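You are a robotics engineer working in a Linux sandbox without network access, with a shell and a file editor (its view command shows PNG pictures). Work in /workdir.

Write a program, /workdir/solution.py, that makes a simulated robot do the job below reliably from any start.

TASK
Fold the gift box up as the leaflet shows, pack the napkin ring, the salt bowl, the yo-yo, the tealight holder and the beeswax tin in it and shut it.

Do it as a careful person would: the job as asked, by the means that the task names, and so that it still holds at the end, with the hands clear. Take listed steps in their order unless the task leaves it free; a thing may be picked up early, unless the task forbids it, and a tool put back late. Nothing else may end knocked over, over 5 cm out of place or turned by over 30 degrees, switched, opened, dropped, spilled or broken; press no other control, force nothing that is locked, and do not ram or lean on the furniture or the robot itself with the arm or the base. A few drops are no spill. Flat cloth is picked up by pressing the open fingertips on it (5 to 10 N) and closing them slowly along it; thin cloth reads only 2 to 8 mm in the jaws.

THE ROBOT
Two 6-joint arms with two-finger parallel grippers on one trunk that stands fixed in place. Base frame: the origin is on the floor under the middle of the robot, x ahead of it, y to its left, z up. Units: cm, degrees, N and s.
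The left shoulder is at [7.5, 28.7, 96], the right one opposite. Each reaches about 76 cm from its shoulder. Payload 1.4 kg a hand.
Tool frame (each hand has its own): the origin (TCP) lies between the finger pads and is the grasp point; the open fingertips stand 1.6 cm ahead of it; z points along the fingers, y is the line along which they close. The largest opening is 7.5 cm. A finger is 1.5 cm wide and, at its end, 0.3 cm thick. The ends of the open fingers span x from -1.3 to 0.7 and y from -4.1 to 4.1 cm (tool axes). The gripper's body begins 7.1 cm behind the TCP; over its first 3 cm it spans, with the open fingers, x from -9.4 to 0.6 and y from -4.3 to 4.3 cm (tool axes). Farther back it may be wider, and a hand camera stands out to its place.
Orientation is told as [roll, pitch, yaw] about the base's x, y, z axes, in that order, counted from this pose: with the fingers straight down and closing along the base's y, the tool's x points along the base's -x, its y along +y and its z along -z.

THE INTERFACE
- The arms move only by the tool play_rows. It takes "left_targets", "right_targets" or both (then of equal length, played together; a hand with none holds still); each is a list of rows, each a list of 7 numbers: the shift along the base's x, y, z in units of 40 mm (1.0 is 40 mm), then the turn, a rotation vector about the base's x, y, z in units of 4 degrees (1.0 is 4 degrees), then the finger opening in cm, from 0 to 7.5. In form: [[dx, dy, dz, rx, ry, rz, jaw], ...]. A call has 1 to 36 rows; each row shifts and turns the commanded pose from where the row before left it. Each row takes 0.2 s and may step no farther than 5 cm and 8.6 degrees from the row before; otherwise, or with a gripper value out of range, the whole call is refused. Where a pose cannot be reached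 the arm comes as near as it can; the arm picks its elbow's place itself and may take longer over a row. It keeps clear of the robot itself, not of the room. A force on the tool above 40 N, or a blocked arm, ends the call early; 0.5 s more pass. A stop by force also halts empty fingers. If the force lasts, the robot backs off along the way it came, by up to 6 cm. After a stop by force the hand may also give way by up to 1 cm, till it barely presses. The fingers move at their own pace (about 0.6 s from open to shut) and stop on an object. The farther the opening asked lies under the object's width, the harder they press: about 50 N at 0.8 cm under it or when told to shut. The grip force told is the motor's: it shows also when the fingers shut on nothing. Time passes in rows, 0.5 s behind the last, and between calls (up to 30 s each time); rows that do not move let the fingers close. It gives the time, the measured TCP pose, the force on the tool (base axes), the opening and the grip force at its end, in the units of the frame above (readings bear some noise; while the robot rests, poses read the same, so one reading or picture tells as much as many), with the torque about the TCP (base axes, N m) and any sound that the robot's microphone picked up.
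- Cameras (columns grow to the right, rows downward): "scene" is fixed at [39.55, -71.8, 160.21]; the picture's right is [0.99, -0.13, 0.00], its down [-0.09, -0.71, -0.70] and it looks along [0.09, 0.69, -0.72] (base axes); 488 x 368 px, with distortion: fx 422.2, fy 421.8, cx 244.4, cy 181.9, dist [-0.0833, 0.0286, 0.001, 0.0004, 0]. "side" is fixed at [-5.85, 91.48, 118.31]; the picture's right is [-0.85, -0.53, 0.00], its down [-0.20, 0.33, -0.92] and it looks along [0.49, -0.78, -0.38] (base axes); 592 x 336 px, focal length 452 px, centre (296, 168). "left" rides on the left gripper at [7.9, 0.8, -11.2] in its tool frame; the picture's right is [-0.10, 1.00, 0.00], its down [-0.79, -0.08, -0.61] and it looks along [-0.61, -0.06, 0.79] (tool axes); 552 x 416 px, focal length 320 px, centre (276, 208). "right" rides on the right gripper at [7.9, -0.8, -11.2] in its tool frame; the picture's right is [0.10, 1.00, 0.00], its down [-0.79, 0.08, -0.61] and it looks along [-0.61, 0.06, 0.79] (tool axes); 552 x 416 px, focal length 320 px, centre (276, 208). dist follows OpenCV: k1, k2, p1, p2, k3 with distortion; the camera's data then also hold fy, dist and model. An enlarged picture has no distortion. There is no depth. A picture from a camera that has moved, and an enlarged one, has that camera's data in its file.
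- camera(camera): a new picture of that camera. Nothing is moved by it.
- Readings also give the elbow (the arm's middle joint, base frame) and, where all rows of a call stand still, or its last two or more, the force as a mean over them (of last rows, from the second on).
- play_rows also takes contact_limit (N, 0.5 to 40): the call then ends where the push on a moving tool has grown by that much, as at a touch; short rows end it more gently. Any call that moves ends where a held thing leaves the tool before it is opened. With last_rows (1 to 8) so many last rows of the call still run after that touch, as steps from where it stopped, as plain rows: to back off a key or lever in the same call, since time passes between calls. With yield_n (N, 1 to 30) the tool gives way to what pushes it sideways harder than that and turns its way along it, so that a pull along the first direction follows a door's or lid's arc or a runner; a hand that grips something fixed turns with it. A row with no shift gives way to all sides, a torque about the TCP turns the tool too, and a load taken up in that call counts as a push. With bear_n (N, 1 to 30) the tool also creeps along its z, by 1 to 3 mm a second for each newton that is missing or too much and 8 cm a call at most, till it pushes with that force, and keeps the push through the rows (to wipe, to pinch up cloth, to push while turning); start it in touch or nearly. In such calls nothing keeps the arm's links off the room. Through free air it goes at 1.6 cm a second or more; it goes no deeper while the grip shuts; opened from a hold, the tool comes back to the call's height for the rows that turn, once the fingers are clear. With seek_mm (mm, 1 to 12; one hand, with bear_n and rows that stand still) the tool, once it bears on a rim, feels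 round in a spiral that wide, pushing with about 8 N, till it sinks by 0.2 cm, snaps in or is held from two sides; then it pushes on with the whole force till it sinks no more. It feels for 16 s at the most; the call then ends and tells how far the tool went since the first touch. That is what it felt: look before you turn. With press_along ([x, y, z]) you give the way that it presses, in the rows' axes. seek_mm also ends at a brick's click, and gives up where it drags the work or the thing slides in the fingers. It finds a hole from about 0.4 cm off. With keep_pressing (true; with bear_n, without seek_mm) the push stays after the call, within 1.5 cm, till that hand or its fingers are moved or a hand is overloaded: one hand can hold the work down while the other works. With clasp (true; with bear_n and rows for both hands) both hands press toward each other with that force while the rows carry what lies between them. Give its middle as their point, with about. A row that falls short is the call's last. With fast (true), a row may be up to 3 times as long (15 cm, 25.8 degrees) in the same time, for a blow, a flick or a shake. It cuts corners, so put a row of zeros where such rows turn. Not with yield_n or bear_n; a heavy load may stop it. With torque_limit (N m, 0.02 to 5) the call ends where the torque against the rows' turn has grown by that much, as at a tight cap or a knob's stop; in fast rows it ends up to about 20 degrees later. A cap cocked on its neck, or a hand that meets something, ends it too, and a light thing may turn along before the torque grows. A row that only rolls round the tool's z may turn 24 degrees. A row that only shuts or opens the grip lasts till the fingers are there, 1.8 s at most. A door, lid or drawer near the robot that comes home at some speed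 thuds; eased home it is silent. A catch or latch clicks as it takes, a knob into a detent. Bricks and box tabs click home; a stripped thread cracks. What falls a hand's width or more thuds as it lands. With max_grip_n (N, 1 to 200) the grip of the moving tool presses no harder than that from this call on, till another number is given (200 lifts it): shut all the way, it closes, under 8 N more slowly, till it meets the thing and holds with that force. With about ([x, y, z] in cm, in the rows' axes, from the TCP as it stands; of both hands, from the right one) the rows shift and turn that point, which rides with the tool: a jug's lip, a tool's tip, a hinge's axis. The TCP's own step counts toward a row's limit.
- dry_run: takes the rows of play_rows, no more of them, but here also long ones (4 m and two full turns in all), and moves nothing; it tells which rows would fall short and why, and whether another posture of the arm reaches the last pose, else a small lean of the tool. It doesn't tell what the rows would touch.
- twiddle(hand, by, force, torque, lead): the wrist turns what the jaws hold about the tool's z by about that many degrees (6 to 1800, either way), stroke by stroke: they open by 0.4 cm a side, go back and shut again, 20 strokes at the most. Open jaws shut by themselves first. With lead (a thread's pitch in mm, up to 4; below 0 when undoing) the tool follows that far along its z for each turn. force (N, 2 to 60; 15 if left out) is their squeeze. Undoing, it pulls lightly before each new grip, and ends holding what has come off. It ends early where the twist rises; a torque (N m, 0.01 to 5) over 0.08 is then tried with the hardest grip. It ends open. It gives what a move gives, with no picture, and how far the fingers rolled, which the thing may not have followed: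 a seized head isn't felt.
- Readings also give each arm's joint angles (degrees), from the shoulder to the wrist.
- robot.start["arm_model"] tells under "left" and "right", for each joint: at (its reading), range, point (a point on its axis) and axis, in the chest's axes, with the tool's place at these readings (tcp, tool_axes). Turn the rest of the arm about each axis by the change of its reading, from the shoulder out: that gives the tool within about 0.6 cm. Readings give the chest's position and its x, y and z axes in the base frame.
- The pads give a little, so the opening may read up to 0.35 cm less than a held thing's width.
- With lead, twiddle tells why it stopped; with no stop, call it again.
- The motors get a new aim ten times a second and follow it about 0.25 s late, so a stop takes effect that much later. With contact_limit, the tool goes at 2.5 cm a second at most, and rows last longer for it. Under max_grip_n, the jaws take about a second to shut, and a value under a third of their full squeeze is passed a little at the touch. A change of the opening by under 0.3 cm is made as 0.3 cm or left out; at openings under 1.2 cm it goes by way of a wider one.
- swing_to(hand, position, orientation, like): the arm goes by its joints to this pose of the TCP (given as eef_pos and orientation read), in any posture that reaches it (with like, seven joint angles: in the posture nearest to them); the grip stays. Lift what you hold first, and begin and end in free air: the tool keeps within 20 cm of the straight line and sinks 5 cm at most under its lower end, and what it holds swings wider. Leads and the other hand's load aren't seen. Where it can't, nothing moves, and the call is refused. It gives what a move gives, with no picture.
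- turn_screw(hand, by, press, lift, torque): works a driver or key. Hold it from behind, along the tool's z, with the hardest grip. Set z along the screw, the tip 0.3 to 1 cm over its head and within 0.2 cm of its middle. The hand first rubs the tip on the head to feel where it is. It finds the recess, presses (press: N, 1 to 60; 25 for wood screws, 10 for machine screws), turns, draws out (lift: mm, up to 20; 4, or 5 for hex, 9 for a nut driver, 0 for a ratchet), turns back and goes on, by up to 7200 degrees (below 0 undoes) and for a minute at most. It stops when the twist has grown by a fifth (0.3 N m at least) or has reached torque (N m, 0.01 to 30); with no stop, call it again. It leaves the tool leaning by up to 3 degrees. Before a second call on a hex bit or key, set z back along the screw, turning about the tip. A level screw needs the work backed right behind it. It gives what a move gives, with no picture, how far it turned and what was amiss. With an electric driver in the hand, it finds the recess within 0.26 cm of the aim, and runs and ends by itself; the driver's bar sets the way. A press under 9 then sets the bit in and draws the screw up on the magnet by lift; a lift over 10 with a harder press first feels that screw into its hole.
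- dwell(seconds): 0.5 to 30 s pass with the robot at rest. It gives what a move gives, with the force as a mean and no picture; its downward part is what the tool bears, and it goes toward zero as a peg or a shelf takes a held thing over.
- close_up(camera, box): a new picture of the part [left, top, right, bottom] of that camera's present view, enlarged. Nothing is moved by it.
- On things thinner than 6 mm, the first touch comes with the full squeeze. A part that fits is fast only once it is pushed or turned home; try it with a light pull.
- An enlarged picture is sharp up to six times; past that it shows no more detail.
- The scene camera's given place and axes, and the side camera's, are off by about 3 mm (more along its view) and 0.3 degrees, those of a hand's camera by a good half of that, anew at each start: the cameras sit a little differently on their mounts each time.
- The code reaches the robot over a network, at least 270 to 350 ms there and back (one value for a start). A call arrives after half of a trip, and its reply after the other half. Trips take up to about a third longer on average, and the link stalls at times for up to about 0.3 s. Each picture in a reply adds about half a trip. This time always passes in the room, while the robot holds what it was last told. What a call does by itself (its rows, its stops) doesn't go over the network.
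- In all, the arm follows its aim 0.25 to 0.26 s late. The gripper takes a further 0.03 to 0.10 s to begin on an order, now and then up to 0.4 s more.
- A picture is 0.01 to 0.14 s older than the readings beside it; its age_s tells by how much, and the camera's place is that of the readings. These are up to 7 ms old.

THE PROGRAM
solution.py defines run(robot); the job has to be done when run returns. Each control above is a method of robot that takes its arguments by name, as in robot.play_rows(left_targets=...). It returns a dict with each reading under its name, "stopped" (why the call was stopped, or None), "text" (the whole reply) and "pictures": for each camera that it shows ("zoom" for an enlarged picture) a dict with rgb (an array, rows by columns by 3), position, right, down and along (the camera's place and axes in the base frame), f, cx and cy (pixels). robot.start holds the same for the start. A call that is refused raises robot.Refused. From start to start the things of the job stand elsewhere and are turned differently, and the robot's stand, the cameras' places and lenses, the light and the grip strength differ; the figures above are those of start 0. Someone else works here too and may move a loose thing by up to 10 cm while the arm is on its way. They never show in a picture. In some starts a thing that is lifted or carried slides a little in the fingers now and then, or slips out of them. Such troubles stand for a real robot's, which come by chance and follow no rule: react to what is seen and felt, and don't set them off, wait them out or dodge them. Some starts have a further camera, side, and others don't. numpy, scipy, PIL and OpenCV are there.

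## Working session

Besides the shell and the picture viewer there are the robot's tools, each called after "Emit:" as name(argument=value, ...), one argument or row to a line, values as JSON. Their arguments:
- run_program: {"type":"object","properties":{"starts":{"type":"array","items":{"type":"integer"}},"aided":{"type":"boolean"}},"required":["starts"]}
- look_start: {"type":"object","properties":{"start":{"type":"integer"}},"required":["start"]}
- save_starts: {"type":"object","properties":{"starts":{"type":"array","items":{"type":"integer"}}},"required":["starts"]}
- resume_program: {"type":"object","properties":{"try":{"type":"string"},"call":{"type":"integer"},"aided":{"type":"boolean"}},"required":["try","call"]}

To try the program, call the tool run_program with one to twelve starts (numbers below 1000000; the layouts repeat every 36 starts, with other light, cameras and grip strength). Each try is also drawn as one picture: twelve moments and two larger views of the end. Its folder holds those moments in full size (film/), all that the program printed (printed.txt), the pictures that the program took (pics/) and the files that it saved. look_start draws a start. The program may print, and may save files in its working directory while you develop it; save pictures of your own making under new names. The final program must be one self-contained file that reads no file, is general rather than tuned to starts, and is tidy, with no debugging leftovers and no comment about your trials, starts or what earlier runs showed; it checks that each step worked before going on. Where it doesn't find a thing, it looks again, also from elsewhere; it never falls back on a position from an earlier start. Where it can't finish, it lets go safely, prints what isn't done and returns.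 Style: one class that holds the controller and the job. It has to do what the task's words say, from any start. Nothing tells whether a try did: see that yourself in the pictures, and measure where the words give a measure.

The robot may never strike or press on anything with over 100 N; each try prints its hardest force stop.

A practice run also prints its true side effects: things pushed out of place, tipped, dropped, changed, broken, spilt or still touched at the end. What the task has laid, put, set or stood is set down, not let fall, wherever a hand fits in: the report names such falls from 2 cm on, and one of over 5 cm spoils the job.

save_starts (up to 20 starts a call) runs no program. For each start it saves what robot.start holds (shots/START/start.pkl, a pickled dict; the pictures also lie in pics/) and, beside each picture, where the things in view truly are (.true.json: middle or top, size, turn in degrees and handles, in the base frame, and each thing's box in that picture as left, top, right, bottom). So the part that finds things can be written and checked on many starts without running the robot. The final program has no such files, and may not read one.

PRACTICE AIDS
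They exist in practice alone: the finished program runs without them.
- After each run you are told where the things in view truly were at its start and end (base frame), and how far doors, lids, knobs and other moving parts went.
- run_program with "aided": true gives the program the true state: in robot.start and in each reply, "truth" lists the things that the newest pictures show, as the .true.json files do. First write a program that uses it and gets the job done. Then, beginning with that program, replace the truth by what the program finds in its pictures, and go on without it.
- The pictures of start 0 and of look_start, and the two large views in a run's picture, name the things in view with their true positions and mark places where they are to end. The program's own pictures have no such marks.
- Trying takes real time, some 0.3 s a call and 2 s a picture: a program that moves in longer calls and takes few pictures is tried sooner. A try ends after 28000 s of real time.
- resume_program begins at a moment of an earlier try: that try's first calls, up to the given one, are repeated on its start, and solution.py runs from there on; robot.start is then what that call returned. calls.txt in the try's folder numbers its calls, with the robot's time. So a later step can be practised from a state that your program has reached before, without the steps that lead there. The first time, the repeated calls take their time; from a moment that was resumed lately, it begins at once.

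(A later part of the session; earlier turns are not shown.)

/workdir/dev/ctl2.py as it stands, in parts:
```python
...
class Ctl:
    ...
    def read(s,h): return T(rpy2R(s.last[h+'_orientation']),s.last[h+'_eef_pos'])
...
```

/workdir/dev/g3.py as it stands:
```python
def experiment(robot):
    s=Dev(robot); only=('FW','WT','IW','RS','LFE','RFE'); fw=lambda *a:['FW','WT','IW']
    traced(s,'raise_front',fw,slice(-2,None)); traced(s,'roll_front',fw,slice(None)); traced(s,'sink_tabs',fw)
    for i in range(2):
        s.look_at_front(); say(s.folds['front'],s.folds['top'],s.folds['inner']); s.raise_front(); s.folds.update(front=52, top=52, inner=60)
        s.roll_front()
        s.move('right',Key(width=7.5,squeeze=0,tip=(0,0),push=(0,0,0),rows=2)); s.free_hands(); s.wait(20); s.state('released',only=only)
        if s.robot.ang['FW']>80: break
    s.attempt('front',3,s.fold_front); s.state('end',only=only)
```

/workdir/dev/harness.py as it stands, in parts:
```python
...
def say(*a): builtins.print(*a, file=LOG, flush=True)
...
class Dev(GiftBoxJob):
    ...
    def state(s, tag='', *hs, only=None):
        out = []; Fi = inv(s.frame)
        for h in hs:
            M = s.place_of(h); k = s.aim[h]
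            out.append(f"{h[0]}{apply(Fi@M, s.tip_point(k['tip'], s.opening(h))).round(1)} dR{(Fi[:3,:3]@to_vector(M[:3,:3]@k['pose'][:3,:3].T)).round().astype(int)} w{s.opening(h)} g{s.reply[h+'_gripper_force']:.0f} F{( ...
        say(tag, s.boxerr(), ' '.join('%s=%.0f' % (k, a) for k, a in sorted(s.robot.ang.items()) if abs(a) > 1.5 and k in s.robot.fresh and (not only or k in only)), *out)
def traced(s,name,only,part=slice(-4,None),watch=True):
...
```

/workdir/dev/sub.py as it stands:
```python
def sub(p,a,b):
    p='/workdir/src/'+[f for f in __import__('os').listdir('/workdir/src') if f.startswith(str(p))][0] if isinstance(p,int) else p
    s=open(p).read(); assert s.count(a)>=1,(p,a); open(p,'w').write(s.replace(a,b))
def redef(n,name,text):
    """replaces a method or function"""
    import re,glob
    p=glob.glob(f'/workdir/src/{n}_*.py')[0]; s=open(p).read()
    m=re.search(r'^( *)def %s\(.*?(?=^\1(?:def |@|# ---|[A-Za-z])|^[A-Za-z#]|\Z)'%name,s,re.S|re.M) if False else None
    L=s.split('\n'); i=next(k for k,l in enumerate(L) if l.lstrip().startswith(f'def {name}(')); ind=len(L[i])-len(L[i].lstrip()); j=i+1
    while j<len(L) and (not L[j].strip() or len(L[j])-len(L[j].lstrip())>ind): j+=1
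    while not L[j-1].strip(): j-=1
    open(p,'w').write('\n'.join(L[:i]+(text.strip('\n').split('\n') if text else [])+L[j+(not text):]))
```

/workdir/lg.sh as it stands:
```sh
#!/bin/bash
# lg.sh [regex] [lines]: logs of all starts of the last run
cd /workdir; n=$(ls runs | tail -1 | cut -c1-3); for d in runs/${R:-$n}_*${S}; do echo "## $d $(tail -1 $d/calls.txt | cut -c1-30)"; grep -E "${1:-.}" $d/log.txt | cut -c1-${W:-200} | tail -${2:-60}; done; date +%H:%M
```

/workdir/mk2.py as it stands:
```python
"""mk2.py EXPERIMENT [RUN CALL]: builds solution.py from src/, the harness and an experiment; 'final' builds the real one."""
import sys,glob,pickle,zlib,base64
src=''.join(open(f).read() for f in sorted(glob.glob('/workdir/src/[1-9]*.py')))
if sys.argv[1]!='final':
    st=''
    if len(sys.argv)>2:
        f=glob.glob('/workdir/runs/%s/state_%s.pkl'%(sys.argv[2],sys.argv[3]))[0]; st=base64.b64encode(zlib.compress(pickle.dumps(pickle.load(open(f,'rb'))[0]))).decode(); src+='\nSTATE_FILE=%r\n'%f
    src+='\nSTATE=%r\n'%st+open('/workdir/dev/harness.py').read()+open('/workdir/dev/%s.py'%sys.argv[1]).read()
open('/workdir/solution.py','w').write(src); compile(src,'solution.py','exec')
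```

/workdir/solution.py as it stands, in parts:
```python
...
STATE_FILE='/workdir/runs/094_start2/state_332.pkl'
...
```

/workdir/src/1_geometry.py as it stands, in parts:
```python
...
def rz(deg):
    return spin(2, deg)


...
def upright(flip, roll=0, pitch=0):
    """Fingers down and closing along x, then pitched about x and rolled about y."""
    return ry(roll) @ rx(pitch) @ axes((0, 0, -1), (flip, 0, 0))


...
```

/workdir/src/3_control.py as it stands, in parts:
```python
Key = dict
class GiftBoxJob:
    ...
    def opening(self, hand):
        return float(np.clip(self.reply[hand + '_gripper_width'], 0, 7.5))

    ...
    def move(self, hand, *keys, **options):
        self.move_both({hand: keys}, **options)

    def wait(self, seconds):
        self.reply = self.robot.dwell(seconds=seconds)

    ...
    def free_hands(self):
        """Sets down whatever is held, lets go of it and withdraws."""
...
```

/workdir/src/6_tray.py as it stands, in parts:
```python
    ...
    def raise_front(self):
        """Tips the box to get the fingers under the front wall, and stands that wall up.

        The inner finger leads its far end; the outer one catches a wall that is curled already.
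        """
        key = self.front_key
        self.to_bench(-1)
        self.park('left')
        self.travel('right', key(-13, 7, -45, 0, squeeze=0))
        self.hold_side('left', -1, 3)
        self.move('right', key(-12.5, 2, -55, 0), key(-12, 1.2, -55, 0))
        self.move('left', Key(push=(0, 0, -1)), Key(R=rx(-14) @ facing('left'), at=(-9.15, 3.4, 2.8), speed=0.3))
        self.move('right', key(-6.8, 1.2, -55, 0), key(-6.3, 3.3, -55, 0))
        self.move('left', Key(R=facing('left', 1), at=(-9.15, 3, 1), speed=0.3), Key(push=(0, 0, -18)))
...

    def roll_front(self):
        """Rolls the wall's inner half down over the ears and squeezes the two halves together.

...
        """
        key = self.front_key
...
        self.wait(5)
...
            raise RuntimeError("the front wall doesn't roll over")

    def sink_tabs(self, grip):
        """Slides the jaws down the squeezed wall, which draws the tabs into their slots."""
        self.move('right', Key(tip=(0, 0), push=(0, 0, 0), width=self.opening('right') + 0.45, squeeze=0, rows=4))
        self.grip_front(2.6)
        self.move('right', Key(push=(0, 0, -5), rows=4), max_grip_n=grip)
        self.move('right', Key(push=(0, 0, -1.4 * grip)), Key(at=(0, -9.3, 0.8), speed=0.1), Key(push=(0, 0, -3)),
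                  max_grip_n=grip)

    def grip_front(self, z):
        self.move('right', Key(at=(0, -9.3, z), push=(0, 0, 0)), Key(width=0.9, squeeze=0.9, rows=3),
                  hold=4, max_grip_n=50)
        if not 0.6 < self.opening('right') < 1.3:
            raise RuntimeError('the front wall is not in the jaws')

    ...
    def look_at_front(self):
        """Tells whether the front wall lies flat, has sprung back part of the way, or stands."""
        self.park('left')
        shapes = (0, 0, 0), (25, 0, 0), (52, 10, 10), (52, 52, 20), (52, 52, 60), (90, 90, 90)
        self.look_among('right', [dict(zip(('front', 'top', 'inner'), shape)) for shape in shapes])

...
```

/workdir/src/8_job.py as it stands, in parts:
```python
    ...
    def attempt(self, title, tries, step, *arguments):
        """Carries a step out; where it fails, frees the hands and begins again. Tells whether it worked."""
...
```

Emit:
resume_program(
  try="094_start2",
  call=332,
  aided=true,
)

```text
start 2: the program ran to its end; ended at 1245 s after 43 calls; force stops 0; side effects: gift box inner is still touched; gift box left side is still touched; picture: runs/098_start2/film.png
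truly, at the start (base frame, cm): gift box middle [37.4, 25.1, 74.1], turned 39.0 degrees; napkin ring middle [34.9, -2.9, 75.2], turned -60.0 degrees; gift box inside top [37.3, 25.2, 74.3], turned 39.0 degrees; salt bowl middle [31.3, -24.8, 75.2], turned -178.0 degrees; yo-yo middle [59.8, -5.6, 75.2], turned 168.0 degrees; tealight holder middle [50.6, -7.8, 75.2], turned 174.0 degrees; beeswax tin middle [51.3, -18.3, 75.0], turned 7.0 degrees; gift box left side middle [28.4, 17.7, 74.1], turned to 0.0 degrees (shut 90.0, open 0.0); gift box left front ear middle [36.2, 8.3, 74.1], turned to -0.0 degrees (shut 90.0, open 0.0); gift box front wall middle [45.1, 15.7, 74.1], turned to -0.0 degrees (shut 90.0, open 0.0); gift box wall top middle [46.9, 13.5, 74.1], turned to -0.0 degrees (shut 90.0, open 0.0); gift box inner wall middle [48.6, 11.4, 74.1], turned to -0.0 degrees (shut 90.0, open 0.0); gift box left back ear middle [20.8, 27.1, 74.1], turned to 0.0 degrees (shut 90.0, open 0.0); gift box back wall middle [29.8, 34.5, 74.1], turned to -0.0 degrees (shut 90.0, open 0.0); gift box right side middle [46.4, 32.4, 74.1], turned to 0.0 degrees (shut 90.0, open 0.0); gift box right front ear middle [54.2, 22.9, 74.1], turned to -0.0 degrees (shut 90.0, open 0.0)
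truly, at the end (base frame, cm): gift box middle [38.3, 8.3, 74.1], turned 2.0 degrees; napkin ring middle [59.1, -14.6, 75.2], turned -90.0 degrees; gift box inside top [38.3, 8.5, 74.3], turned 2.0 degrees; salt bowl middle [58.1, -23.3, 75.2], turned -178.0 degrees; yo-yo middle [51.8, -29.7, 75.2], turned 137.0 degrees; tealight holder middle [45.0, -24.5, 75.2], turned 150.0 degrees; beeswax tin middle [51.3, -18.3, 75.0], turned 7.0 degrees; gift box wall top middle [38.6, -3.2, 78.8], turned to 73.5 degrees (shut 90.0, open 0.0); gift box inner wall middle [38.6, -0.5, 79.0], turned to 43.0 degrees (shut 90.0, open 0.0); gift box left side middle [29.2, 8.0, 76.6], turned to 90.6 degrees (shut 90.0, open 0.0); gift box front wall middle [38.6, -2.4, 76.4], turned to 64.2 degrees (shut 90.0, open 0.0); gift box left back ear middle [31.6, 17.6, 76.6], turned to 86.7 degrees (shut 90.0, open 0.0); gift box right front ear middle [44.8, -0.9, 76.6], turned to 88.2 degrees (shut 90.0, open 0.0); gift box left front ear middle [32.4, -1.3, 76.6], turned to 88.7 degrees (shut 90.0, open 0.0); gift box back wall middle [37.9, 20.4, 74.1], turned to 0.0 degrees (shut 90.0, open 0.0); gift box right side middle [47.4, 8.6, 76.6], turned to 90.1 degrees (shut 90.0, open 0.0)
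truly, parts that move: gift box left side turns from 90 (shut) to 0 (open) degrees: 0 at the start, 0 to 91.9 on the way, 90.6 at the end; gift box left front ear turns from 90 (shut) to 0 (open) degrees: -0 at the start, -0 to 98.7 on the way, 88.7 at the end; gift box front wall turns from 90 (shut) to 0 (open) degrees: -0 at the start, -0 to 90.9 on the way, 64.2 at the end; gift box wall top turns from 90 (shut) to 0 (open) degrees: -0 at the start, -0 to 97.7 on the way, 73.5 at the end; gift box inner wall turns from 90 (shut) to 0 (open) degrees: -0 at the start, -0 to 109.6 on the way, 43 at the end; gift box left back ear turns from 90 (shut) to 0 (open) degrees: 0 at the start, 0 to 86.9 on the way, 86.7 at the end; gift box back wall turns from 90 (shut) to 0 (open) degrees: -0 at the start, -0 to 10.3 on the way, 0 at the end; gift box right side turns from 90 (shut) to 0 (open) degrees: 0 at the start, 0 to 92.1 on the way, 90.1 at the end
```

```bash
cd /workdir; ./lg.sh . 70
```

```text
## runs/098_start2 375 1244.4 s dwell
 look 337 r 1.00 (38.0,8.4,1) err-0.3,0.4,-0.1 
0 0 0
raise_front 26/8/7w0.2F18 91/38/13w5.5F6
roll_front 91/98/51w2.9F7 90/97/61w2.3F5 89/95/65w2.1F5 90/81/84w1.8F6 90/76/91w1.6F4
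released err-0.2,0.5,-0.0 FW=52 IW=61 LFE=89 RFE=87 RS=84 WT=53
 look 360 r 1.00 (38.2,8.1,1) err-0.1,0.2,-0.1 
52 52 60
raise_front 52/53/61w0.2F18 65/51/59w5.6F11
roll_front 71/26/95w3.3F19 70/32/89w3.3F16 72/27/94w2.9F18 65/73/43w0.0F17 65/73/43w0.0F17
Error RuntimeError("the front wall doesn't roll over") [('g', 1954), ('roll_front', 1527)]
00:54
```

```bash
cd /workdir; cat > /tmp/e.py <<'E'
exec(open('/workdir/dev/sub.py').read())
sub(6,"""key(-4.4, 7.6, -50, 3), key(-1.9, 8.6, -50, 6),
                  key(1.2, 8.7, -48, 6, (0, 3, 0)), key(2.9, 7.7, -42, 5.4, (0, 2, -2)))""",
"""key(-4.4, 7.6, -53, 3.5), key(-1.9, 8.6, -54, 7.2),
                  key(1.4, 8.6, -54, 7.2, (0, 2, 0)), key(2.6, 7.9, -50, 5.8, (0, 3, 0)))""")
redef(6,'roll_front','''
    def roll_front(self):
        """Rolls the wall's inner half down over the ears and squeezes the two halves together.

        The jaws close on a rising slant, because the tabs ride up on the floor on their way.
        """
        key = self.front_key
        self.move('right', key(3.3, 7, -43, 4.7, (0, 4, -1)), key(3.7, 5.4, -24, 4.2, (0, 3, -5)), Key(rows=6),
                  key(3.7, 3.4, -5, 4.1, (0, 1, -6)), key(3.2, 2, 3, 3.7, (0, 0, -5)), key(2.8, 1.1, 10, 3.7, (0, 0, -3)))
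        for grip, y, z, roll, width in ((15, 2.2, 1, 10, 3), (30, 1.5, 1.1, 6, 2.1), (50, 0.9, 1.2, 0, 1.1)):
            self.move('right', key(y, z, roll, width, (0, 0, -1), squeeze=4, rows=5), hold=3, max_grip_n=grip)
        self.wait(5)
        if not 0.6 < self.opening('right') < 1.6:
            raise RuntimeError("the front wall doesn't roll over")
''')
E
python3 /tmp/e.py; python3 mk2.py g3 094_start2 332
```

```text
(no output)
```

Emit:
resume_program(
  try="094_start2",
  call=332,
  aided=true,
)

```text
start 2: the program ran to its end; ended at 1432 s after 90 calls; force stops 0; side effects: none; picture: runs/099_start2/film.png
truly, at the start (base frame, cm): gift box middle [37.4, 25.1, 74.1], turned 39.0 degrees; napkin ring middle [34.9, -2.9, 75.2], turned -60.0 degrees; gift box inside top [37.3, 25.2, 74.3], turned 39.0 degrees; salt bowl middle [31.3, -24.8, 75.2], turned -178.0 degrees; yo-yo middle [59.8, -5.6, 75.2], turned 168.0 degrees; tealight holder middle [50.6, -7.8, 75.2], turned 174.0 degrees; beeswax tin middle [51.3, -18.3, 75.0], turned 7.0 degrees; gift box left side middle [28.4, 17.7, 74.1], turned to 0.0 degrees (shut 90.0, open 0.0); gift box left front ear middle [36.2, 8.3, 74.1], turned to -0.0 degrees (shut 90.0, open 0.0); gift box front wall middle [45.1, 15.7, 74.1], turned to -0.0 degrees (shut 90.0, open 0.0); gift box wall top middle [46.9, 13.5, 74.1], turned to -0.0 degrees (shut 90.0, open 0.0); gift box inner wall middle [48.6, 11.4, 74.1], turned to -0.0 degrees (shut 90.0, open 0.0); gift box left back ear middle [20.8, 27.1, 74.1], turned to 0.0 degrees (shut 90.0, open 0.0); gift box back wall middle [29.8, 34.5, 74.1], turned to -0.0 degrees (shut 90.0, open 0.0); gift box right side middle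 [46.4, 32.4, 74.1], turned to 0.0 degrees (shut 90.0, open 0.0); gift box right front ear middle [54.2, 22.9, 74.1], turned to -0.0 degrees (shut 90.0, open 0.0)
truly, at the end (base frame, cm): gift box middle [38.6, 8.3, 74.2], turned 2.0 degrees; napkin ring middle [59.1, -14.6, 75.2], turned -90.0 degrees; gift box inside top [38.6, 8.5, 74.3], turned 2.0 degrees; salt bowl middle [58.1, -23.3, 75.2], turned -178.0 degrees; yo-yo middle [51.8, -29.7, 75.2], turned 137.0 degrees; tealight holder middle [45.0, -24.4, 75.2], turned 150.0 degrees; beeswax tin middle [51.3, -18.3, 75.0], turned 7.0 degrees; gift box wall top middle [39.0, -1.0, 79.1], turned to 86.6 degrees (shut 90.0, open 0.0); gift box left side middle [29.4, 7.9, 76.6], turned to 89.1 degrees (shut 90.0, open 0.0); gift box lid flap middle [37.1, 43.2, 74.2], turned to 0.0 degrees (shut 90.0, open 0.0); gift box left front ear middle [32.7, -1.3, 76.6], turned to 89.6 degrees (shut 90.0, open 0.0); gift box left back ear middle [31.8, 17.5, 76.6], turned to 86.6 degrees (shut 90.0, open 0.0); gift box inner wall middle [39.0, -0.6, 76.7], turned to 92.6 degrees (shut 90.0, open 0.0); gift box front wall middle [39.0, -1.4, 76.6], turned to 89.4 degrees (shut 90.0, open 0.0); gift box right side middle [47.8, 8.7, 76.6], turned to 89.1 degrees (shut 90.0, open 0.0); gift box right front ear middle [45.3, -0.7, 76.6], turned to 89.6 degrees (shut 90.0, open 0.0)
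truly, parts that move: gift box left side turns from 90 (shut) to 0 (open) degrees: 0 at the start, 0 to 91.9 on the way, 89.1 at the end; gift box left front ear turns from 90 (shut) to 0 (open) degrees: -0 at the start, -0 to 100.7 on the way, 89.6 at the end; gift box front wall turns from 90 (shut) to 0 (open) degrees: -0 at the start, -0 to 91 on the way, 89.4 at the end; gift box wall top turns from 90 (shut) to 0 (open) degrees: -0 at the start, -0 to 87.9 on the way, 86.6 at the end; gift box inner wall turns from 90 (shut) to 0 (open) degrees: -0 at the start, -0 to 115.7 on the way, 92.6 at the end; gift box left back ear turns from 90 (shut) to 0 (open) degrees: 0 at the start, 0 to 86.9 on the way, 86.6 at the end; gift box back wall turns from 90 (shut) to 0 (open) degrees: -0 at the start, -0.2 to 10.4 on the way, -0.1 at the end; gift box right side turns from 90 (shut) to 0 (open) degrees: 0 at the start, 0 to 89.1 on the way, 89.1 at the end
```

```bash
cd /workdir; ./lg.sh . 70
```

```text
## runs/099_start2 422 1431.9 s camera
 look 337 r 1.00 (38.0,8.4,1) err-0.3,0.4,-0.1 
0 0 0
raise_front 25/8/7w0.2F17 91/30/12w5.8F5
roll_front 89/88/59w3.9F2 91/83/80w2.7F1 90/69/111w1.0F3 90/66/114w0.8F2
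released err-0.3,0.4,-0.6 FW=52 IW=66 LFE=89 RFE=88 RS=83 WT=46
 look 359 r 1.00 (38.2,8.2,2) err-0.1,0.1,-0.4 
52 52 60
raise_front 52/46/66w0.2F20 68/44/64w5.8F1
roll_front 86/54/93w3.9F2 90/69/111w1.4F6 90/67/113w0.9F2 90/64/115w0.8F2
released err-0.2,-0.1,-0.5 FW=52 IW=68 LFE=89 RFE=87 RS=83 WT=46
 look 381 r 1.00 (38.4,8.4,2) err-0.1,0.2,-0.1 
raise_front 52/46/68w0.2F18 68/44/65w5.8F5
roll_front 87/52/95w3.8F5 90/67/112w1.5F6 90/67/113w0.9F2 90/64/116w0.8F3
sink_tabs 14 90/67/110w1.1F5 90/69/111w0.8F4 90/69/111w0.8F5 90/73/107w0.9F2
sink_tabs 17 90/73/106w1.3F1 90/73/107w0.8F2 90/73/107w0.8F2 90/76/104w0.9F5
sink_tabs 19 90/75/104w1.3F2 90/76/104w0.9F1 90/76/104w0.9F7 90/76/104w0.9F8
sink_tabs 17 90/75/104w1.3F1 90/75/105w0.9F1 90/75/105w0.9F4 90/75/105w0.9F5
   > 417 heard: click, click
 look 422 r 1.00 (38.5,8.5,2) err-0.1,0.2,-0.1 
end err-0.1,0.2,-0.1 FW=89 IW=93 LFE=90 RFE=90 RS=89 WT=87
01:11
```

```bash
cd /workdir; cat > /tmp/e.py <<'E'
exec(open('/workdir/dev/sub.py').read())
sub(6,"key(3.2, 2, 3, 3.7, (0, 0, -5)), key(2.8, 1.1, 10, 3.7, (0, 0, -3)))","key(3.2, 2, 2, 3.7, (0, 0, -5)), key(2.8, 1.1, 7, 3.5, (0, 0, -3)))")
sub(6,"""((15, 2.2, 1, 10, 3), (30, 1.5, 1.1, 6, 2.1), (50, 0.9, 1.2, 0, 1.1)):
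            self.move('right', key(y, z, roll, width, (0, 0, -1), squeeze=4, rows=5), hold=3, max_grip_n=grip)
""","""((15, 2.2, 1, 7, 2.8), (30, 1.3, 1, 4, 1.7), (50, 1.1, 1.1, 0, 1.3), (50, 1, 1.2, -5, 1.2)):
            if self.opening('right') > 1.1:
                self.move('right', key(y, z, roll, width, (0, 0, -1), squeeze=4, rows=5), hold=8, max_grip_n=grip)
""")
redef(6,'sink_tabs','''
    def sink_tabs(self, grip):
        """Slides the jaws down the squeezed wall, which draws the tabs into their slots."""
        self.move('right', Key(tip=(0, 0), push=(0, 0, 0), width=self.opening('right') + 0.45, squeeze=0, rows=4))
        self.grip_front(2.6)
        self.move('right', Key(push=(0, 0, -5), rows=4), max_grip_n=grip)
        self.move('right', Key(push=(0, 0, -1.4 * grip)), Key(R=rz(90) @ upright(1, 6), at=(0, -9.4, 0.8), speed=0.1),
                  Key(push=(0, 0, -3)), max_grip_n=grip)
''')
sub(6,"self.move('right', Key(at=(0, -9.3, z), push=(0, 0, 0)), Key(width=0.9, squeeze=0.9, rows=3),\n                  hold=4,","self.move('right', Key(R=rz(90) @ upright(1), at=(0, -9.3, z), push=(0, 0, 0)),\n                  Key(width=0.9, squeeze=0.9, rows=3), hold=4,")
E
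python3 /tmp/e.py; sed -i 's/for i in range(2):/for i in range(0):/' dev/g3.py; python3 mk2.py g3 094_start2 332
```

```text
(no output)
```

Emit:
resume_program(
  try="094_start2",
  call=332,
  aided=true,
)

```text
start 2: the program ran to its end; ended at 1638 s after 148 calls; force stops 0; side effects: none; picture: runs/100_start2/film.png
truly, at the start (base frame, cm): gift box middle [37.4, 25.1, 74.1], turned 39.0 degrees; napkin ring middle [34.9, -2.9, 75.2], turned -60.0 degrees; gift box inside top [37.3, 25.2, 74.3], turned 39.0 degrees; salt bowl middle [31.3, -24.8, 75.2], turned -178.0 degrees; yo-yo middle [59.8, -5.6, 75.2], turned 168.0 degrees; tealight holder middle [50.6, -7.8, 75.2], turned 174.0 degrees; beeswax tin middle [51.3, -18.3, 75.0], turned 7.0 degrees; gift box left side middle [28.4, 17.7, 74.1], turned to 0.0 degrees (shut 90.0, open 0.0); gift box left front ear middle [36.2, 8.3, 74.1], turned to -0.0 degrees (shut 90.0, open 0.0); gift box front wall middle [45.1, 15.7, 74.1], turned to -0.0 degrees (shut 90.0, open 0.0); gift box wall top middle [46.9, 13.5, 74.1], turned to -0.0 degrees (shut 90.0, open 0.0); gift box inner wall middle [48.6, 11.4, 74.1], turned to -0.0 degrees (shut 90.0, open 0.0); gift box left back ear middle [20.8, 27.1, 74.1], turned to 0.0 degrees (shut 90.0, open 0.0); gift box back wall middle [29.8, 34.5, 74.1], turned to -0.0 degrees (shut 90.0, open 0.0); gift box right side middle [46.4, 32.4, 74.1], turned to 0.0 degrees (shut 90.0, open 0.0); gift box right front ear middle [54.2, 22.9, 74.1], turned to -0.0 degrees (shut 90.0, open 0.0)
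truly, at the end (base frame, cm): gift box middle [37.0, 9.7, 74.2], turned 3.0 degrees; napkin ring middle [59.1, -14.6, 75.2], turned -90.0 degrees; gift box inside top [37.0, 9.8, 74.3], turned 3.0 degrees; salt bowl middle [58.1, -23.3, 75.2], turned -178.0 degrees; yo-yo middle [51.8, -29.7, 75.2], turned 137.0 degrees; tealight holder middle [45.0, -24.4, 75.2], turned 150.0 degrees; beeswax tin middle [51.3, -18.3, 75.0], turned 7.0 degrees; gift box right back ear middle [43.3, 19.4, 77.0], turned to 88.3 degrees (shut 90.0, open 0.0); gift box left back ear middle [29.9, 18.8, 76.9], turned to 86.3 degrees (shut 90.0, open 0.0); gift box right side middle [46.5, 10.1, 76.6], turned to 81.6 degrees (shut 90.0, open 0.0); gift box inner wall middle [37.5, -0.9, 79.5], turned to 73.1 degrees (shut 90.0, open 0.0); gift box left side middle [27.6, 9.2, 76.6], turned to 83.4 degrees (shut 90.0, open 0.0); gift box back wall middle [36.4, 21.8, 74.2], turned to -0.0 degrees (shut 90.0, open 0.0); gift box right front ear middle [44.0, 0.7, 77.0], turned to 90.7 degrees (shut 90.0, open 0.0); gift box left front ear middle [30.9, 0.0, 76.9], turned to 88.9 degrees (shut 90.0, open 0.0); gift box front wall middle [37.5, -1.6, 76.0], turned to 50.2 degrees (shut 90.0, open 0.0)
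truly, parts that move: gift box left side turns from 90 (shut) to 0 (open) degrees: 0 at the start, 0 to 91.9 on the way, 83.4 at the end; gift box left front ear turns from 90 (shut) to 0 (open) degrees: -0 at the start, -0 to 101.6 on the way, 88.9 at the end; gift box front wall turns from 90 (shut) to 0 (open) degrees: -0 at the start, -0 to 91 on the way, 50.2 at the end; gift box wall top turns from 90 (shut) to 0 (open) degrees: -0 at the start, -0 to 61.3 on the way, 34.7 at the end; gift box inner wall turns from 90 (shut) to 0 (open) degrees: -0 at the start, -0 to 122 on the way, 73.1 at the end; gift box left back ear turns from 90 (shut) to 0 (open) degrees: 0 at the start, 0 to 86.9 on the way, 86.3 at the end; gift box back wall turns from 90 (shut) to 0 (open) degrees: -0 at the start, -0.1 to 10.4 on the way, -0 at the end; gift box right side turns from 90 (shut) to 0 (open) degrees: 0 at the start, 0 to 90.2 on the way, 81.6 at the end
```

```bash
cd /workdir; ./lg.sh . 70; python3 mk2.py g3 094_start13 319
```

```text
## runs/100_start2 480 1637.9 s camera
 look 337 r 1.00 (38.0,8.4,1) err-0.3,0.4,-0.1 
raise_front 26/8/7w0.2F18 91/31/12w5.8F4
roll_front 90/56/92w3.5F5 91/58/121w1.3F2 90/59/120w0.9F1
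sink_tabs 14 90/54/118w1.6F1 91/58/122w0.8F4 91/58/121w0.8F2 90/60/119w1.0F5
sink_tabs 17 90/54/122w1.3F5 91/58/121w0.8F4 91/58/121w0.8F3 90/60/119w1.0F8
sink_tabs 19 90/54/122w1.3F3 91/58/122w0.8F4 91/58/121w0.8F2 90/61/119w1.0F7
sink_tabs 17 90/55/121w1.3F2 91/58/121w0.8F5 90/58/121w0.8F6 90/60/119w1.0F4
 look 377 r 0.85!RS 0.99 (38.1,8.9,2) err-0.1,0.1,-0.0 
PRINT Trouble in front: the front wall's tabs have not clicked home ['fold_front'] []
 look 381 l 0.90 (37.9,8.8,2) err-0.3,0.1,-0.3 
 look 385 r 0.83!LS 1.00 (37.9,8.8,2) err-0.3,0.1,0.2 
raise_front 51/34/72w0.2F19 68/34/72w5.8F5
roll_front 87/41/107w3.5F4 91/58/121w1.1F3
sink_tabs 14 90/52/122w1.5F1 91/58/121w0.8F2 91/58/121w0.8F4 90/61/119w0.9F6
sink_tabs 17 90/56/120w1.2F2 91/58/121w0.8F4 91/58/121w0.8F4 90/60/119w1.0F5
sink_tabs 19 90/53/120w1.4F1 91/57/122w0.8F3 91/58/121w0.8F3 90/61/119w0.9F1
sink_tabs 17 90/54/122w1.3F5 91/58/121w0.8F5 90/59/121w0.8F2 90/61/118w0.9F5
 look 424 r 0.88!RS 1.00 (37.5,9.3,3) err-0.2,-0.1,-0.2 
PRINT Trouble in front: the front wall's tabs have not clicked home ['fold_front'] []
 look 429 l 0.90 (37.4,9.2,2) err-0.3,-0.1,-0.2 
 look 433 r 0.95 (37.2,9.3,2) err-0.6,0.0,-0.5 
raise_front 49/35/73w0.2F18 67/34/73w6.1F3
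   > 443 stopped in row 19 (right hand): the held thing left the tool; the commanded pose is now the measured one
roll_front 87/41/107w3.5F3 91/58/121w1.1F5 90/59/121w0.9F2
sink_tabs 14 90/53/118w1.6F2 91/58/122w0.8F5 91/58/121w0.8F3 90/61/119w0.9F3
sink_tabs 17 90/54/120w1.4F1 91/58/122w0.8F4 90/59/121w0.9F1 90/61/119w0.9F3
sink_tabs 19 90/55/121w1.3F4 91/58/121w0.8F6 90/59/121w0.8F5 90/61/119w0.9F8
sink_tabs 17 90/54/121w1.3F5 91/58/122w0.8F5 91/58/121w0.8F2 90/61/119w0.9F3
 look 475 r 0.89!RS 1.00 (36.6,9.6,2) err-0.4,-0.0,-0.6 
PRINT Trouble in front: the front wall's tabs have not clicked home ['fold_front'] []
 look 480 l 0.98 (36.6,9.6,2) err-0.4,-0.1,-0.3 
end err-0.4,-0.1,-0.3 IW=73 LFE=89 RFE=91 RS=82 WT=35
01:26
```

Emit:
resume_program(
  try="094_start13",
  call=319,
  aided=true,
)

```text
start 13: the program ran to its end; ended at 1589 s after 144 calls; force stops 1, the hardest at 40 N; side effects: none; picture: runs/101_start13/film.png
truly, at the start (base frame, cm): gift box middle [37.7, 21.9, 74.1], turned 33.0 degrees; napkin ring middle [25.7, -2.8, 75.2], turned 114.0 degrees; gift box inside top [37.6, 22.0, 74.3], turned 33.0 degrees; salt bowl middle [31.7, -21.4, 75.2], turned 40.0 degrees; yo-yo middle [46.6, -19.6, 75.2], turned -69.0 degrees; tealight holder middle [37.3, -10.0, 75.2], turned -134.0 degrees; beeswax tin middle [46.0, -28.1, 75.0], turned 173.0 degrees; gift box left front ear middle [34.5, 5.3, 74.1], turned to -0.0 degrees (shut 90.0, open 0.0); gift box left side middle [27.9, 15.6, 74.1], turned to 0.0 degrees (shut 90.0, open 0.0); gift box front wall middle [44.2, 11.7, 74.1], turned to -0.0 degrees (shut 90.0, open 0.0); gift box wall top middle [45.7, 9.3, 74.1], turned to -0.0 degrees (shut 90.0, open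 0.0); gift box inner wall middle [47.2, 7.0, 74.1], turned to 0.0 degrees (shut 90.0, open 0.0); gift box left back ear middle [21.4, 25.7, 74.1], turned to 0.0 degrees (shut 90.0, open 0.0); gift box right front ear middle [54.0, 17.9, 74.1], turned to -0.0 degrees (shut 90.0, open 0.0); gift box back wall middle [31.1, 32.1, 74.1], turned to -0.0 degrees (shut 90.0, open 0.0); gift box right side middle [47.4, 28.2, 74.1], turned to 0.0 degrees (shut 90.0, open 0.0)
truly, at the end (base frame, cm): gift box middle [36.9, 10.4, 74.2], turned 2.0 degrees; napkin ring middle [52.2, -12.7, 75.2], turned 73.0 degrees; gift box inside top [36.8, 10.6, 74.3], turned 2.0 degrees; salt bowl middle [60.2, -15.5, 75.2], turned 42.0 degrees; yo-yo middle [46.8, -18.6, 75.2], turned -70.0 degrees; tealight holder middle [57.9, -6.7, 75.2], turned -134.0 degrees; beeswax tin middle [46.0, -28.1, 75.0], turned 173.0 degrees; gift box right back ear middle [43.2, 20.1, 76.9], turned to 88.7 degrees (shut 90.0, open 0.0); gift box left back ear middle [29.8, 19.5, 76.9], turned to 89.0 degrees (shut 90.0, open 0.0); gift box right side middle [46.3, 10.8, 76.6], turned to 82.2 degrees (shut 90.0, open 0.0); gift box inner wall middle [37.3, 0.0, 79.4], turned to 71.8 degrees (shut 90.0, open 0.0); gift box left side middle [27.4, 10.0, 76.6], turned to 83.4 degrees (shut 90.0, open 0.0); gift box back wall middle [36.3, 22.5, 74.1], turned to -0.0 degrees (shut 90.0, open 0.0); gift box right front ear middle [43.8, 1.4, 77.0], turned to 91.0 degrees (shut 90.0, open 0.0); gift box wall top middle [37.4, -2.3, 78.3], turned to 38.3 degrees (shut 90.0, open 0.0); gift box left front ear middle [30.7, 0.7, 76.9], turned to 87.7 degrees (shut 90.0, open 0.0)
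truly, parts that move: gift box left front ear turns from 90 (shut) to 0 (open) degrees: -0 at the start, -12.4 to 149.5 on the way, 87.7 at the end; gift box left side turns from 90 (shut) to 0 (open) degrees: 0 at the start, 0 to 140.5 on the way, 83.4 at the end; gift box front wall turns from 90 (shut) to 0 (open) degrees: -0 at the start, -0 to 90.6 on the way, 51.4 at the end; gift box wall top turns from 90 (shut) to 0 (open) degrees: -0 at the start, -0.1 to 71.8 on the way, 38.3 at the end; gift box inner wall turns from 90 (shut) to 0 (open) degrees: 0 at the start, 0 to 120.8 on the way, 71.8 at the end; gift box left back ear turns from 90 (shut) to 0 (open) degrees: 0 at the start, -12.4 to 152.5 on the way, 89 at the end; gift box right front ear turns from 90 (shut) to 0 (open) degrees: -0 at the start, -6.7 to 158.9 on the way, 91 at the end; gift box back wall turns from 90 (shut) to 0 (open) degrees: -0 at the start, -0.1 to 10.7 on the way, -0 at the end
```

```bash
cd /workdir; ./lg.sh . 70
```

```text
## runs/101_start13 463 1588.7 s camera
 look 324 r 0.99 (37.7,7.9,0) err-0.0,0.1,-0.1 
raise_front 14/8/7w0.3F29 91/14/11w5.8F5
roll_front 89/72/81w3.5F4 90/69/111w1.1F1
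sink_tabs 14 90/62/115w1.3F2 90/62/118w0.9F3 90/62/118w0.9F4 90/63/116w0.9F5
sink_tabs 17 90/61/113w1.4F6 90/61/119w0.8F6 90/61/119w0.9F2 90/63/117w0.9F5
sink_tabs 19 90/61/114w1.3F1 90/62/118w0.9F3 90/61/118w0.9F4 90/64/116w0.9F4
sink_tabs 17 90/61/114w1.4F1 90/60/119w0.8F6 90/60/119w0.9F3 90/63/117w0.9F3
 look 363 r 0.89 (37.3,8.6,1) err0.0,-0.2,0.0 
PRINT Trouble in front: the front wall's tabs have not clicked home ['fold_front'] []
 look 367 l 0.82!LS 0.91 (37.9,8.4,1) err0.6,-0.5,0.3 
 look 371 r 0.95 (37.4,8.8,2) err0.2,-0.1,0.6 
raise_front 51/38/71w0.2F19 73/37/69w6.0F4
roll_front 87/47/103w3.5F3 90/59/120w1.1F1 90/59/120w0.9F1
sink_tabs 14 90/59/113w1.6F2 90/60/120w0.8F5 90/60/120w0.9F4 90/62/118w1.0F4
sink_tabs 17 90/60/118w1.2F1 90/60/120w0.8F5 90/60/119w0.9F5 90/63/117w1.0F3
sink_tabs 19 90/60/118w1.2F1 90/60/120w0.8F5 90/60/119w0.9F5 90/63/117w0.9F3
sink_tabs 17 90/60/118w1.2F1 90/60/120w0.8F6 90/60/120w0.9F1 90/63/117w1.0F4
 look 411 r 0.88!RS 0.99 (37.3,9.4,2) err0.1,-0.3,-0.4 
PRINT Trouble in front: the front wall's tabs have not clicked home ['fold_front'] []
 look 415 l 0.91 (37.3,9.3,2) err0.0,-0.4,-0.2 
 look 419 r 0.98 (36.9,9.5,2) err-0.3,-0.2,-0.6 
raise_front 51/38/71w0.2F18 70/37/70w5.9F5
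roll_front 88/46/105w3.3F5 91/58/121w1.1F3 90/59/121w0.9F2
sink_tabs 14 90/58/113w1.6F3 90/60/120w0.8F4 90/60/120w0.8F3 90/62/117w1.0F4
sink_tabs 17 90/60/118w1.2F3 90/59/120w0.8F6 90/59/120w0.8F3 90/63/117w1.0F3
sink_tabs 19 90/60/118w1.2F2 90/59/120w0.8F6 90/60/120w0.9F2 90/63/117w1.0F3
sink_tabs 17 90/60/116w1.5F3 90/60/120w0.8F2 90/60/119w0.9F2 90/63/117w1.0F7
 look 459 r 0.87!RS 0.99 (36.9,10.2,2) err-0.0,-0.2,0.2 
PRINT Trouble in front: the front wall's tabs have not clicked home ['fold_front'] []
 look 463 l 0.92 (36.9,10.0,2) err0.0,-0.4,-0.5 
end err0.0,-0.4,-0.5 IW=72 LFE=88 RFE=91 RS=82 WT=38
01:52
```

```bash
cd /workdir; cat > /tmp/e.py <<'E'
exec(open('/workdir/dev/sub.py').read())
sub(6,'''and stands that wall up.

        The inner finger leads its far end; the outer one catches a wall that is curled already.
        """''','''and stands that wall up.

        The inner finger leads its far end. A wall that is curled already is caught by the outer one.
        """''')
sub(6,"""        self.move('right', key(-6.2, 6.1, -52, 0), key(-4.4, 7.6, -53, 3.5), key(-1.9, 8.6, -54, 7.2),
                  key(1.4, 8.6, -54, 7.2, (0, 2, 0)), key(2.6, 7.9, -50, 5.8, (0, 3, 0)))""",
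"""        if self.folds['top'] < 25:
            self.move('right', key(-6.2, 6.1, -52, 0), key(-4.4, 7.6, -46, 0), key(-1.9, 8.5, -38, 2),
                      key(1.2, 8.6, -28, 5, (0, 3, 0)), key(3, 7.6, -20, 6, (0, 3, -3)))
        else:
            self.move('right', key(-6.2, 6.1, -52, 0), key(-1.9, 8.6, -54, 7.2), key(1.4, 8.6, -54, 7.2, (0, 2, 0)),
                      key(2.2, 7, -43, 4.5, (0, 3, 0)), key(2.2, 5.3, -25, 3.7, (0, 2, -5)))""")
redef(6,'roll_front','''
    def roll_front(self):
        """Rolls the wall's inner half down over the ears and squeezes the two halves together.

        The finger draws that half inward, so that the outer of the two top creases bends first.
        The jaws close on a rising slant, because the tabs ride up on the floor on their way.
        """
        key = self.front_key
        self.move('right', key(4.1, 5.3, -15, 6, (0, 2, -6)), Key(rows=8), key(4.1, 3.5, -8, 5.6, (0, 2, -6)), Key(rows=25))
        self.move('right', key(3.4, 2, 0, 4, (0, 0, -6)), key(2.9, 1.1, 5, 3.5, (0, 0, -4)))
        for grip, y, z, roll, width in ((15, 2.3, 1, 6, 2.9), (30, 1.4, 1, 4, 1.8), (50, 1.1, 1.1, 1, 1.3), (50, 1, 1.2, -4, 1.2)):
            if self.opening('right') > 1.15:
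                self.move('right', key(y, z, roll, width, (0, 0, -2), squeeze=4, rows=5), hold=10, max_grip_n=grip)
        if not 0.6 < self.opening('right') < 1.6:
            raise RuntimeError("the front wall doesn't roll over")
''')
sub(6,"Key(R=rz(90) @ upright(1, 6), at=(0, -9.4, 0.8), speed=0.1),\n                  Key(push=(0, 0, -3)), max_grip_n=grip)","Key(at=(0, -9.3, 0.8), speed=0.1), Key(push=(0, 0, -3)),\n                  max_grip_n=grip)")
sub(6,"width=self.opening('right') + 0.45, squeeze=0, rows=4))","width=1.3, squeeze=0, rows=4))")
E
python3 /tmp/e.py; cat > dev/g3.py <<'E'
def experiment(robot):
    s=Dev(robot); only=('FW','WT','IW','RS','LFE','RFE'); fw=lambda *a:['FW','WT','IW']
    traced(s,'raise_front',fw,slice(-2,None)); traced(s,'roll_front',fw,slice(None)); traced(s,'sink_tabs',fw)
    for i in range(CYCLES):
        s.look_at_front(); say(s.folds['front'],s.folds['top'],s.folds['inner']); s.raise_front(); s.folds.update(front=52, top=52, inner=60)
        s.roll_front()
        s.move('right',Key(width=7.5,squeeze=0,tip=(0,0),push=(0,0,0),rows=2)); s.free_hands(); s.wait(20); s.state('released',only=only)
    s.attempt('front',1,s.fold_front); s.state('end',only=only)
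CYCLES=int('start2' in STATE_FILE)
E
python3 mk2.py g3 094_start13 319
```

```text
(no output)
```

Emit:
resume_program(
  try="094_start13",
  call=319,
  aided=true,
)

```text
start 13: the program ran to its end; ended at 1149 s after 34 calls; force stops 0; side effects: none; picture: runs/102_start13/film.png
truly, at the start (base frame, cm): gift box middle [37.7, 21.9, 74.1], turned 33.0 degrees; napkin ring middle [25.7, -2.8, 75.2], turned 114.0 degrees; gift box inside top [37.6, 22.0, 74.3], turned 33.0 degrees; salt bowl middle [31.7, -21.4, 75.2], turned 40.0 degrees; yo-yo middle [46.6, -19.6, 75.2], turned -69.0 degrees; tealight holder middle [37.3, -10.0, 75.2], turned -134.0 degrees; beeswax tin middle [46.0, -28.1, 75.0], turned 173.0 degrees; gift box left front ear middle [34.5, 5.3, 74.1], turned to -0.0 degrees (shut 90.0, open 0.0); gift box left side middle [27.9, 15.6, 74.1], turned to 0.0 degrees (shut 90.0, open 0.0); gift box front wall middle [44.2, 11.7, 74.1], turned to -0.0 degrees (shut 90.0, open 0.0); gift box wall top middle [45.7, 9.3, 74.1], turned to -0.0 degrees (shut 90.0, open 0.0); gift box inner wall middle [47.2, 7.0, 74.1], turned to 0.0 degrees (shut 90.0, open 0.0); gift box left back ear middle [21.4, 25.7, 74.1], turned to 0.0 degrees (shut 90.0, open 0.0); gift box right front ear middle [54.0, 17.9, 74.1], turned to -0.0 degrees (shut 90.0, open 0.0); gift box back wall middle [31.1, 32.1, 74.1], turned to -0.0 degrees (shut 90.0, open 0.0); gift box right side middle [47.4, 28.2, 74.1], turned to 0.0 degrees (shut 90.0, open 0.0)
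truly, at the end (base frame, cm): gift box middle [37.8, 7.9, 74.2], turned 1.0 degrees; napkin ring middle [52.2, -12.7, 75.2], turned 73.0 degrees; gift box inside top [37.8, 8.1, 74.3], turned 1.0 degrees; salt bowl middle [60.2, -15.5, 75.2], turned 42.0 degrees; yo-yo middle [46.6, -18.7, 75.2], turned -70.0 degrees; tealight holder middle [57.9, -6.7, 75.2], turned -134.0 degrees; beeswax tin middle [46.0, -28.1, 75.0], turned 173.0 degrees; gift box lid flap middle [37.4, 42.8, 74.2], turned to 0.0 degrees (shut 90.0, open 0.0); gift box wall top middle [37.9, -1.4, 79.1], turned to 89.2 degrees (shut 90.0, open 0.0); gift box left front ear middle [31.7, -1.5, 76.6], turned to 89.6 degrees (shut 90.0, open 0.0); gift box inner wall middle [37.9, -1.0, 76.6], turned to 89.9 degrees (shut 90.0, open 0.0); gift box front wall middle [37.9, -1.8, 76.6], turned to 89.4 degrees (shut 90.0, open 0.0); gift box lid middle [37.6, 31.7, 74.1], turned to 0.1 degrees (shut 90.0, open 0.0); gift box left lid wing middle [26.9, 31.9, 74.2], turned to 0.8 degrees (shut 90.0, open 0.0); gift box left side middle [28.7, 7.8, 76.6], turned to 90.2 degrees (shut 90.0, open 0.0); gift box right front ear middle [44.2, -1.3, 76.6], turned to 89.6 degrees (shut 90.0, open 0.0)
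truly, parts that move: gift box left front ear turns from 90 (shut) to 0 (open) degrees: -0 at the start, -0 to 95.8 on the way, 89.6 at the end; gift box left side turns from 90 (shut) to 0 (open) degrees: 0 at the start, 0 to 91.9 on the way, 90.2 at the end; gift box front wall turns from 90 (shut) to 0 (open) degrees: -0 at the start, -0 to 90.8 on the way, 89.4 at the end; gift box wall top turns from 90 (shut) to 0 (open) degrees: -0 at the start, -0 to 97.7 on the way, 89.2 at the end; gift box inner wall turns from 90 (shut) to 0 (open) degrees: 0 at the start, 0 to 110.2 on the way, 89.9 at the end; gift box left back ear turns from 90 (shut) to 0 (open) degrees: 0 at the start, 0 to 89.5 on the way, 89.2 at the end; gift box right front ear turns from 90 (shut) to 0 (open) degrees: -0 at the start, -0 to 96.2 on the way, 89.6 at the end; gift box back wall turns from 90 (shut) to 0 (open) degrees: -0 at the start, -0.1 to 10.6 on the way, -0.1 at the end
```

```bash
cd /workdir; ./lg.sh . 70; python3 mk2.py g3 094_start2 332
```

```text
## runs/102_start13 353 1149.2 s camera
 look 324 r 1.00 (37.7,7.9,0) err-0.1,0.0,-0.1 
raise_front 26/8/7w0.2F19 91/43/13w6.0F5
roll_front 91/93/21w5.6F5 89/98/54w3.3F8 90/92/67w2.7F2 90/71/110w0.9F3
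   > 342 heard: click, click
sink_tabs 14 90/70/108w1.3F2 90/70/110w0.9F1 90/70/110w0.9F2 90/80/100w0.9F6
 look 353 r 1.00 (37.9,7.8,0) err0.1,-0.1,-0.2 
end err0.1,-0.1,-0.2 FW=89 IW=90 LFE=90 RFE=90 WT=89
01:58
```

Emit:
resume_program(
  try="094_start2",
  call=332,
  aided=true,
)

```text
start 2: the program ran to its end; ended at 1272 s after 49 calls; force stops 0; side effects: none; picture: runs/103_start2/film.png
truly, at the start (base frame, cm): gift box middle [37.4, 25.1, 74.1], turned 39.0 degrees; napkin ring middle [34.9, -2.9, 75.2], turned -60.0 degrees; gift box inside top [37.3, 25.2, 74.3], turned 39.0 degrees; salt bowl middle [31.3, -24.8, 75.2], turned -178.0 degrees; yo-yo middle [59.8, -5.6, 75.2], turned 168.0 degrees; tealight holder middle [50.6, -7.8, 75.2], turned 174.0 degrees; beeswax tin middle [51.3, -18.3, 75.0], turned 7.0 degrees; gift box left side middle [28.4, 17.7, 74.1], turned to 0.0 degrees (shut 90.0, open 0.0); gift box left front ear middle [36.2, 8.3, 74.1], turned to -0.0 degrees (shut 90.0, open 0.0); gift box front wall middle [45.1, 15.7, 74.1], turned to -0.0 degrees (shut 90.0, open 0.0); gift box wall top middle [46.9, 13.5, 74.1], turned to -0.0 degrees (shut 90.0, open 0.0); gift box inner wall middle [48.6, 11.4, 74.1], turned to -0.0 degrees (shut 90.0, open 0.0); gift box left back ear middle [20.8, 27.1, 74.1], turned to 0.0 degrees (shut 90.0, open 0.0); gift box back wall middle [29.8, 34.5, 74.1], turned to -0.0 degrees (shut 90.0, open 0.0); gift box right side middle [46.4, 32.4, 74.1], turned to 0.0 degrees (shut 90.0, open 0.0); gift box right front ear middle [54.2, 22.9, 74.1], turned to -0.0 degrees (shut 90.0, open 0.0)
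truly, at the end (base frame, cm): gift box middle [38.5, 8.9, 74.2], turned 1.0 degrees; napkin ring middle [59.1, -14.6, 75.2], turned -90.0 degrees; gift box inside top [38.5, 9.1, 74.3], turned 1.0 degrees; salt bowl middle [58.1, -23.3, 75.2], turned -178.0 degrees; yo-yo middle [51.8, -29.7, 75.2], turned 137.0 degrees; tealight holder middle [45.0, -24.5, 75.2], turned 150.0 degrees; beeswax tin middle [51.3, -18.3, 75.0], turned 7.0 degrees; gift box inner wall middle [38.8, -2.3, 80.0], turned to 59.4 degrees (shut 90.0, open 0.0); gift box left front ear middle [32.2, -0.7, 76.9], turned to 88.8 degrees (shut 90.0, open 0.0); gift box left side middle [29.0, 8.6, 76.6], turned to 83.3 degrees (shut 90.0, open 0.0); gift box front wall middle [38.8, -2.4, 76.0], turned to 47.2 degrees (shut 90.0, open 0.0); gift box right front ear middle [45.3, -0.3, 77.0], turned to 88.2 degrees (shut 90.0, open 0.0); gift box left back ear middle [31.5, 18.2, 76.9], turned to 86.7 degrees (shut 90.0, open 0.0); gift box right side middle [48.0, 9.1, 76.6], turned to 81.6 degrees (shut 90.0, open 0.0); gift box right back ear middle [45.0, 18.4, 77.0], turned to 88.7 degrees (shut 90.0, open 0.0); gift box back wall middle [38.2, 21.0, 74.2], turned to 0.0 degrees (shut 90.0, open 0.0)
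truly, parts that move: gift box left side turns from 90 (shut) to 0 (open) degrees: 0 at the start, 0 to 91.8 on the way, 83.3 at the end; gift box left front ear turns from 90 (shut) to 0 (open) degrees: -0 at the start, -0 to 96.1 on the way, 88.8 at the end; gift box front wall turns from 90 (shut) to 0 (open) degrees: -0 at the start, -0 to 90.8 on the way, 47.2 at the end; gift box wall top turns from 90 (shut) to 0 (open) degrees: -0 at the start, -0 to 97.5 on the way, 33.9 at the end; gift box inner wall turns from 90 (shut) to 0 (open) degrees: -0 at the start, -0 to 109.4 on the way, 59.4 at the end; gift box left back ear turns from 90 (shut) to 0 (open) degrees: 0 at the start, 0 to 86.9 on the way, 86.7 at the end; gift box back wall turns from 90 (shut) to 0 (open) degrees: -0 at the start, -0.1 to 9.2 on the way, 0 at the end; gift box right side turns from 90 (shut) to 0 (open) degrees: 0 at the start, 0 to 91 on the way, 81.6 at the end
```

```bash
cd /workdir; ./lg.sh . 70
```

```text
## runs/103_start2 381 1271.4 s camera
 look 337 r 1.00 (38.0,8.4,1) err-0.3,0.4,-0.1 
0 0 0
raise_front 26/8/7w0.2F15 91/43/13w6.0F5
roll_front 91/92/19w5.6F3 89/98/51w3.5F5 90/92/66w2.6F3 90/71/109w0.9F4
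released err-0.2,0.4,-0.3 FW=52 IW=58 LFE=89 RFE=87 RS=83 WT=54
 look 359 r 1.00 (38.2,8.2,2) err-0.0,0.2,-0.3 
raise_front 52/54/58w0.2F18 62/30/91w4.6F4
roll_front 54/37/59w5.6F2 65/29/67w4.1F2 65/29/67w4.1F3 61/30/68w4.1F2 56/31/68w4.1F1 51/32/68w4.1F1
PRINT Trouble in front: the front wall doesn't roll over ['fold_front', 'roll_front'] []
 look 381 l 0.94 (38.3,8.6,1) err-0.2,-0.3,-0.3 
end err-0.2,-0.3,-0.3 FW=47 IW=59 LFE=89 RFE=88 RS=82 WT=34
02:02
```

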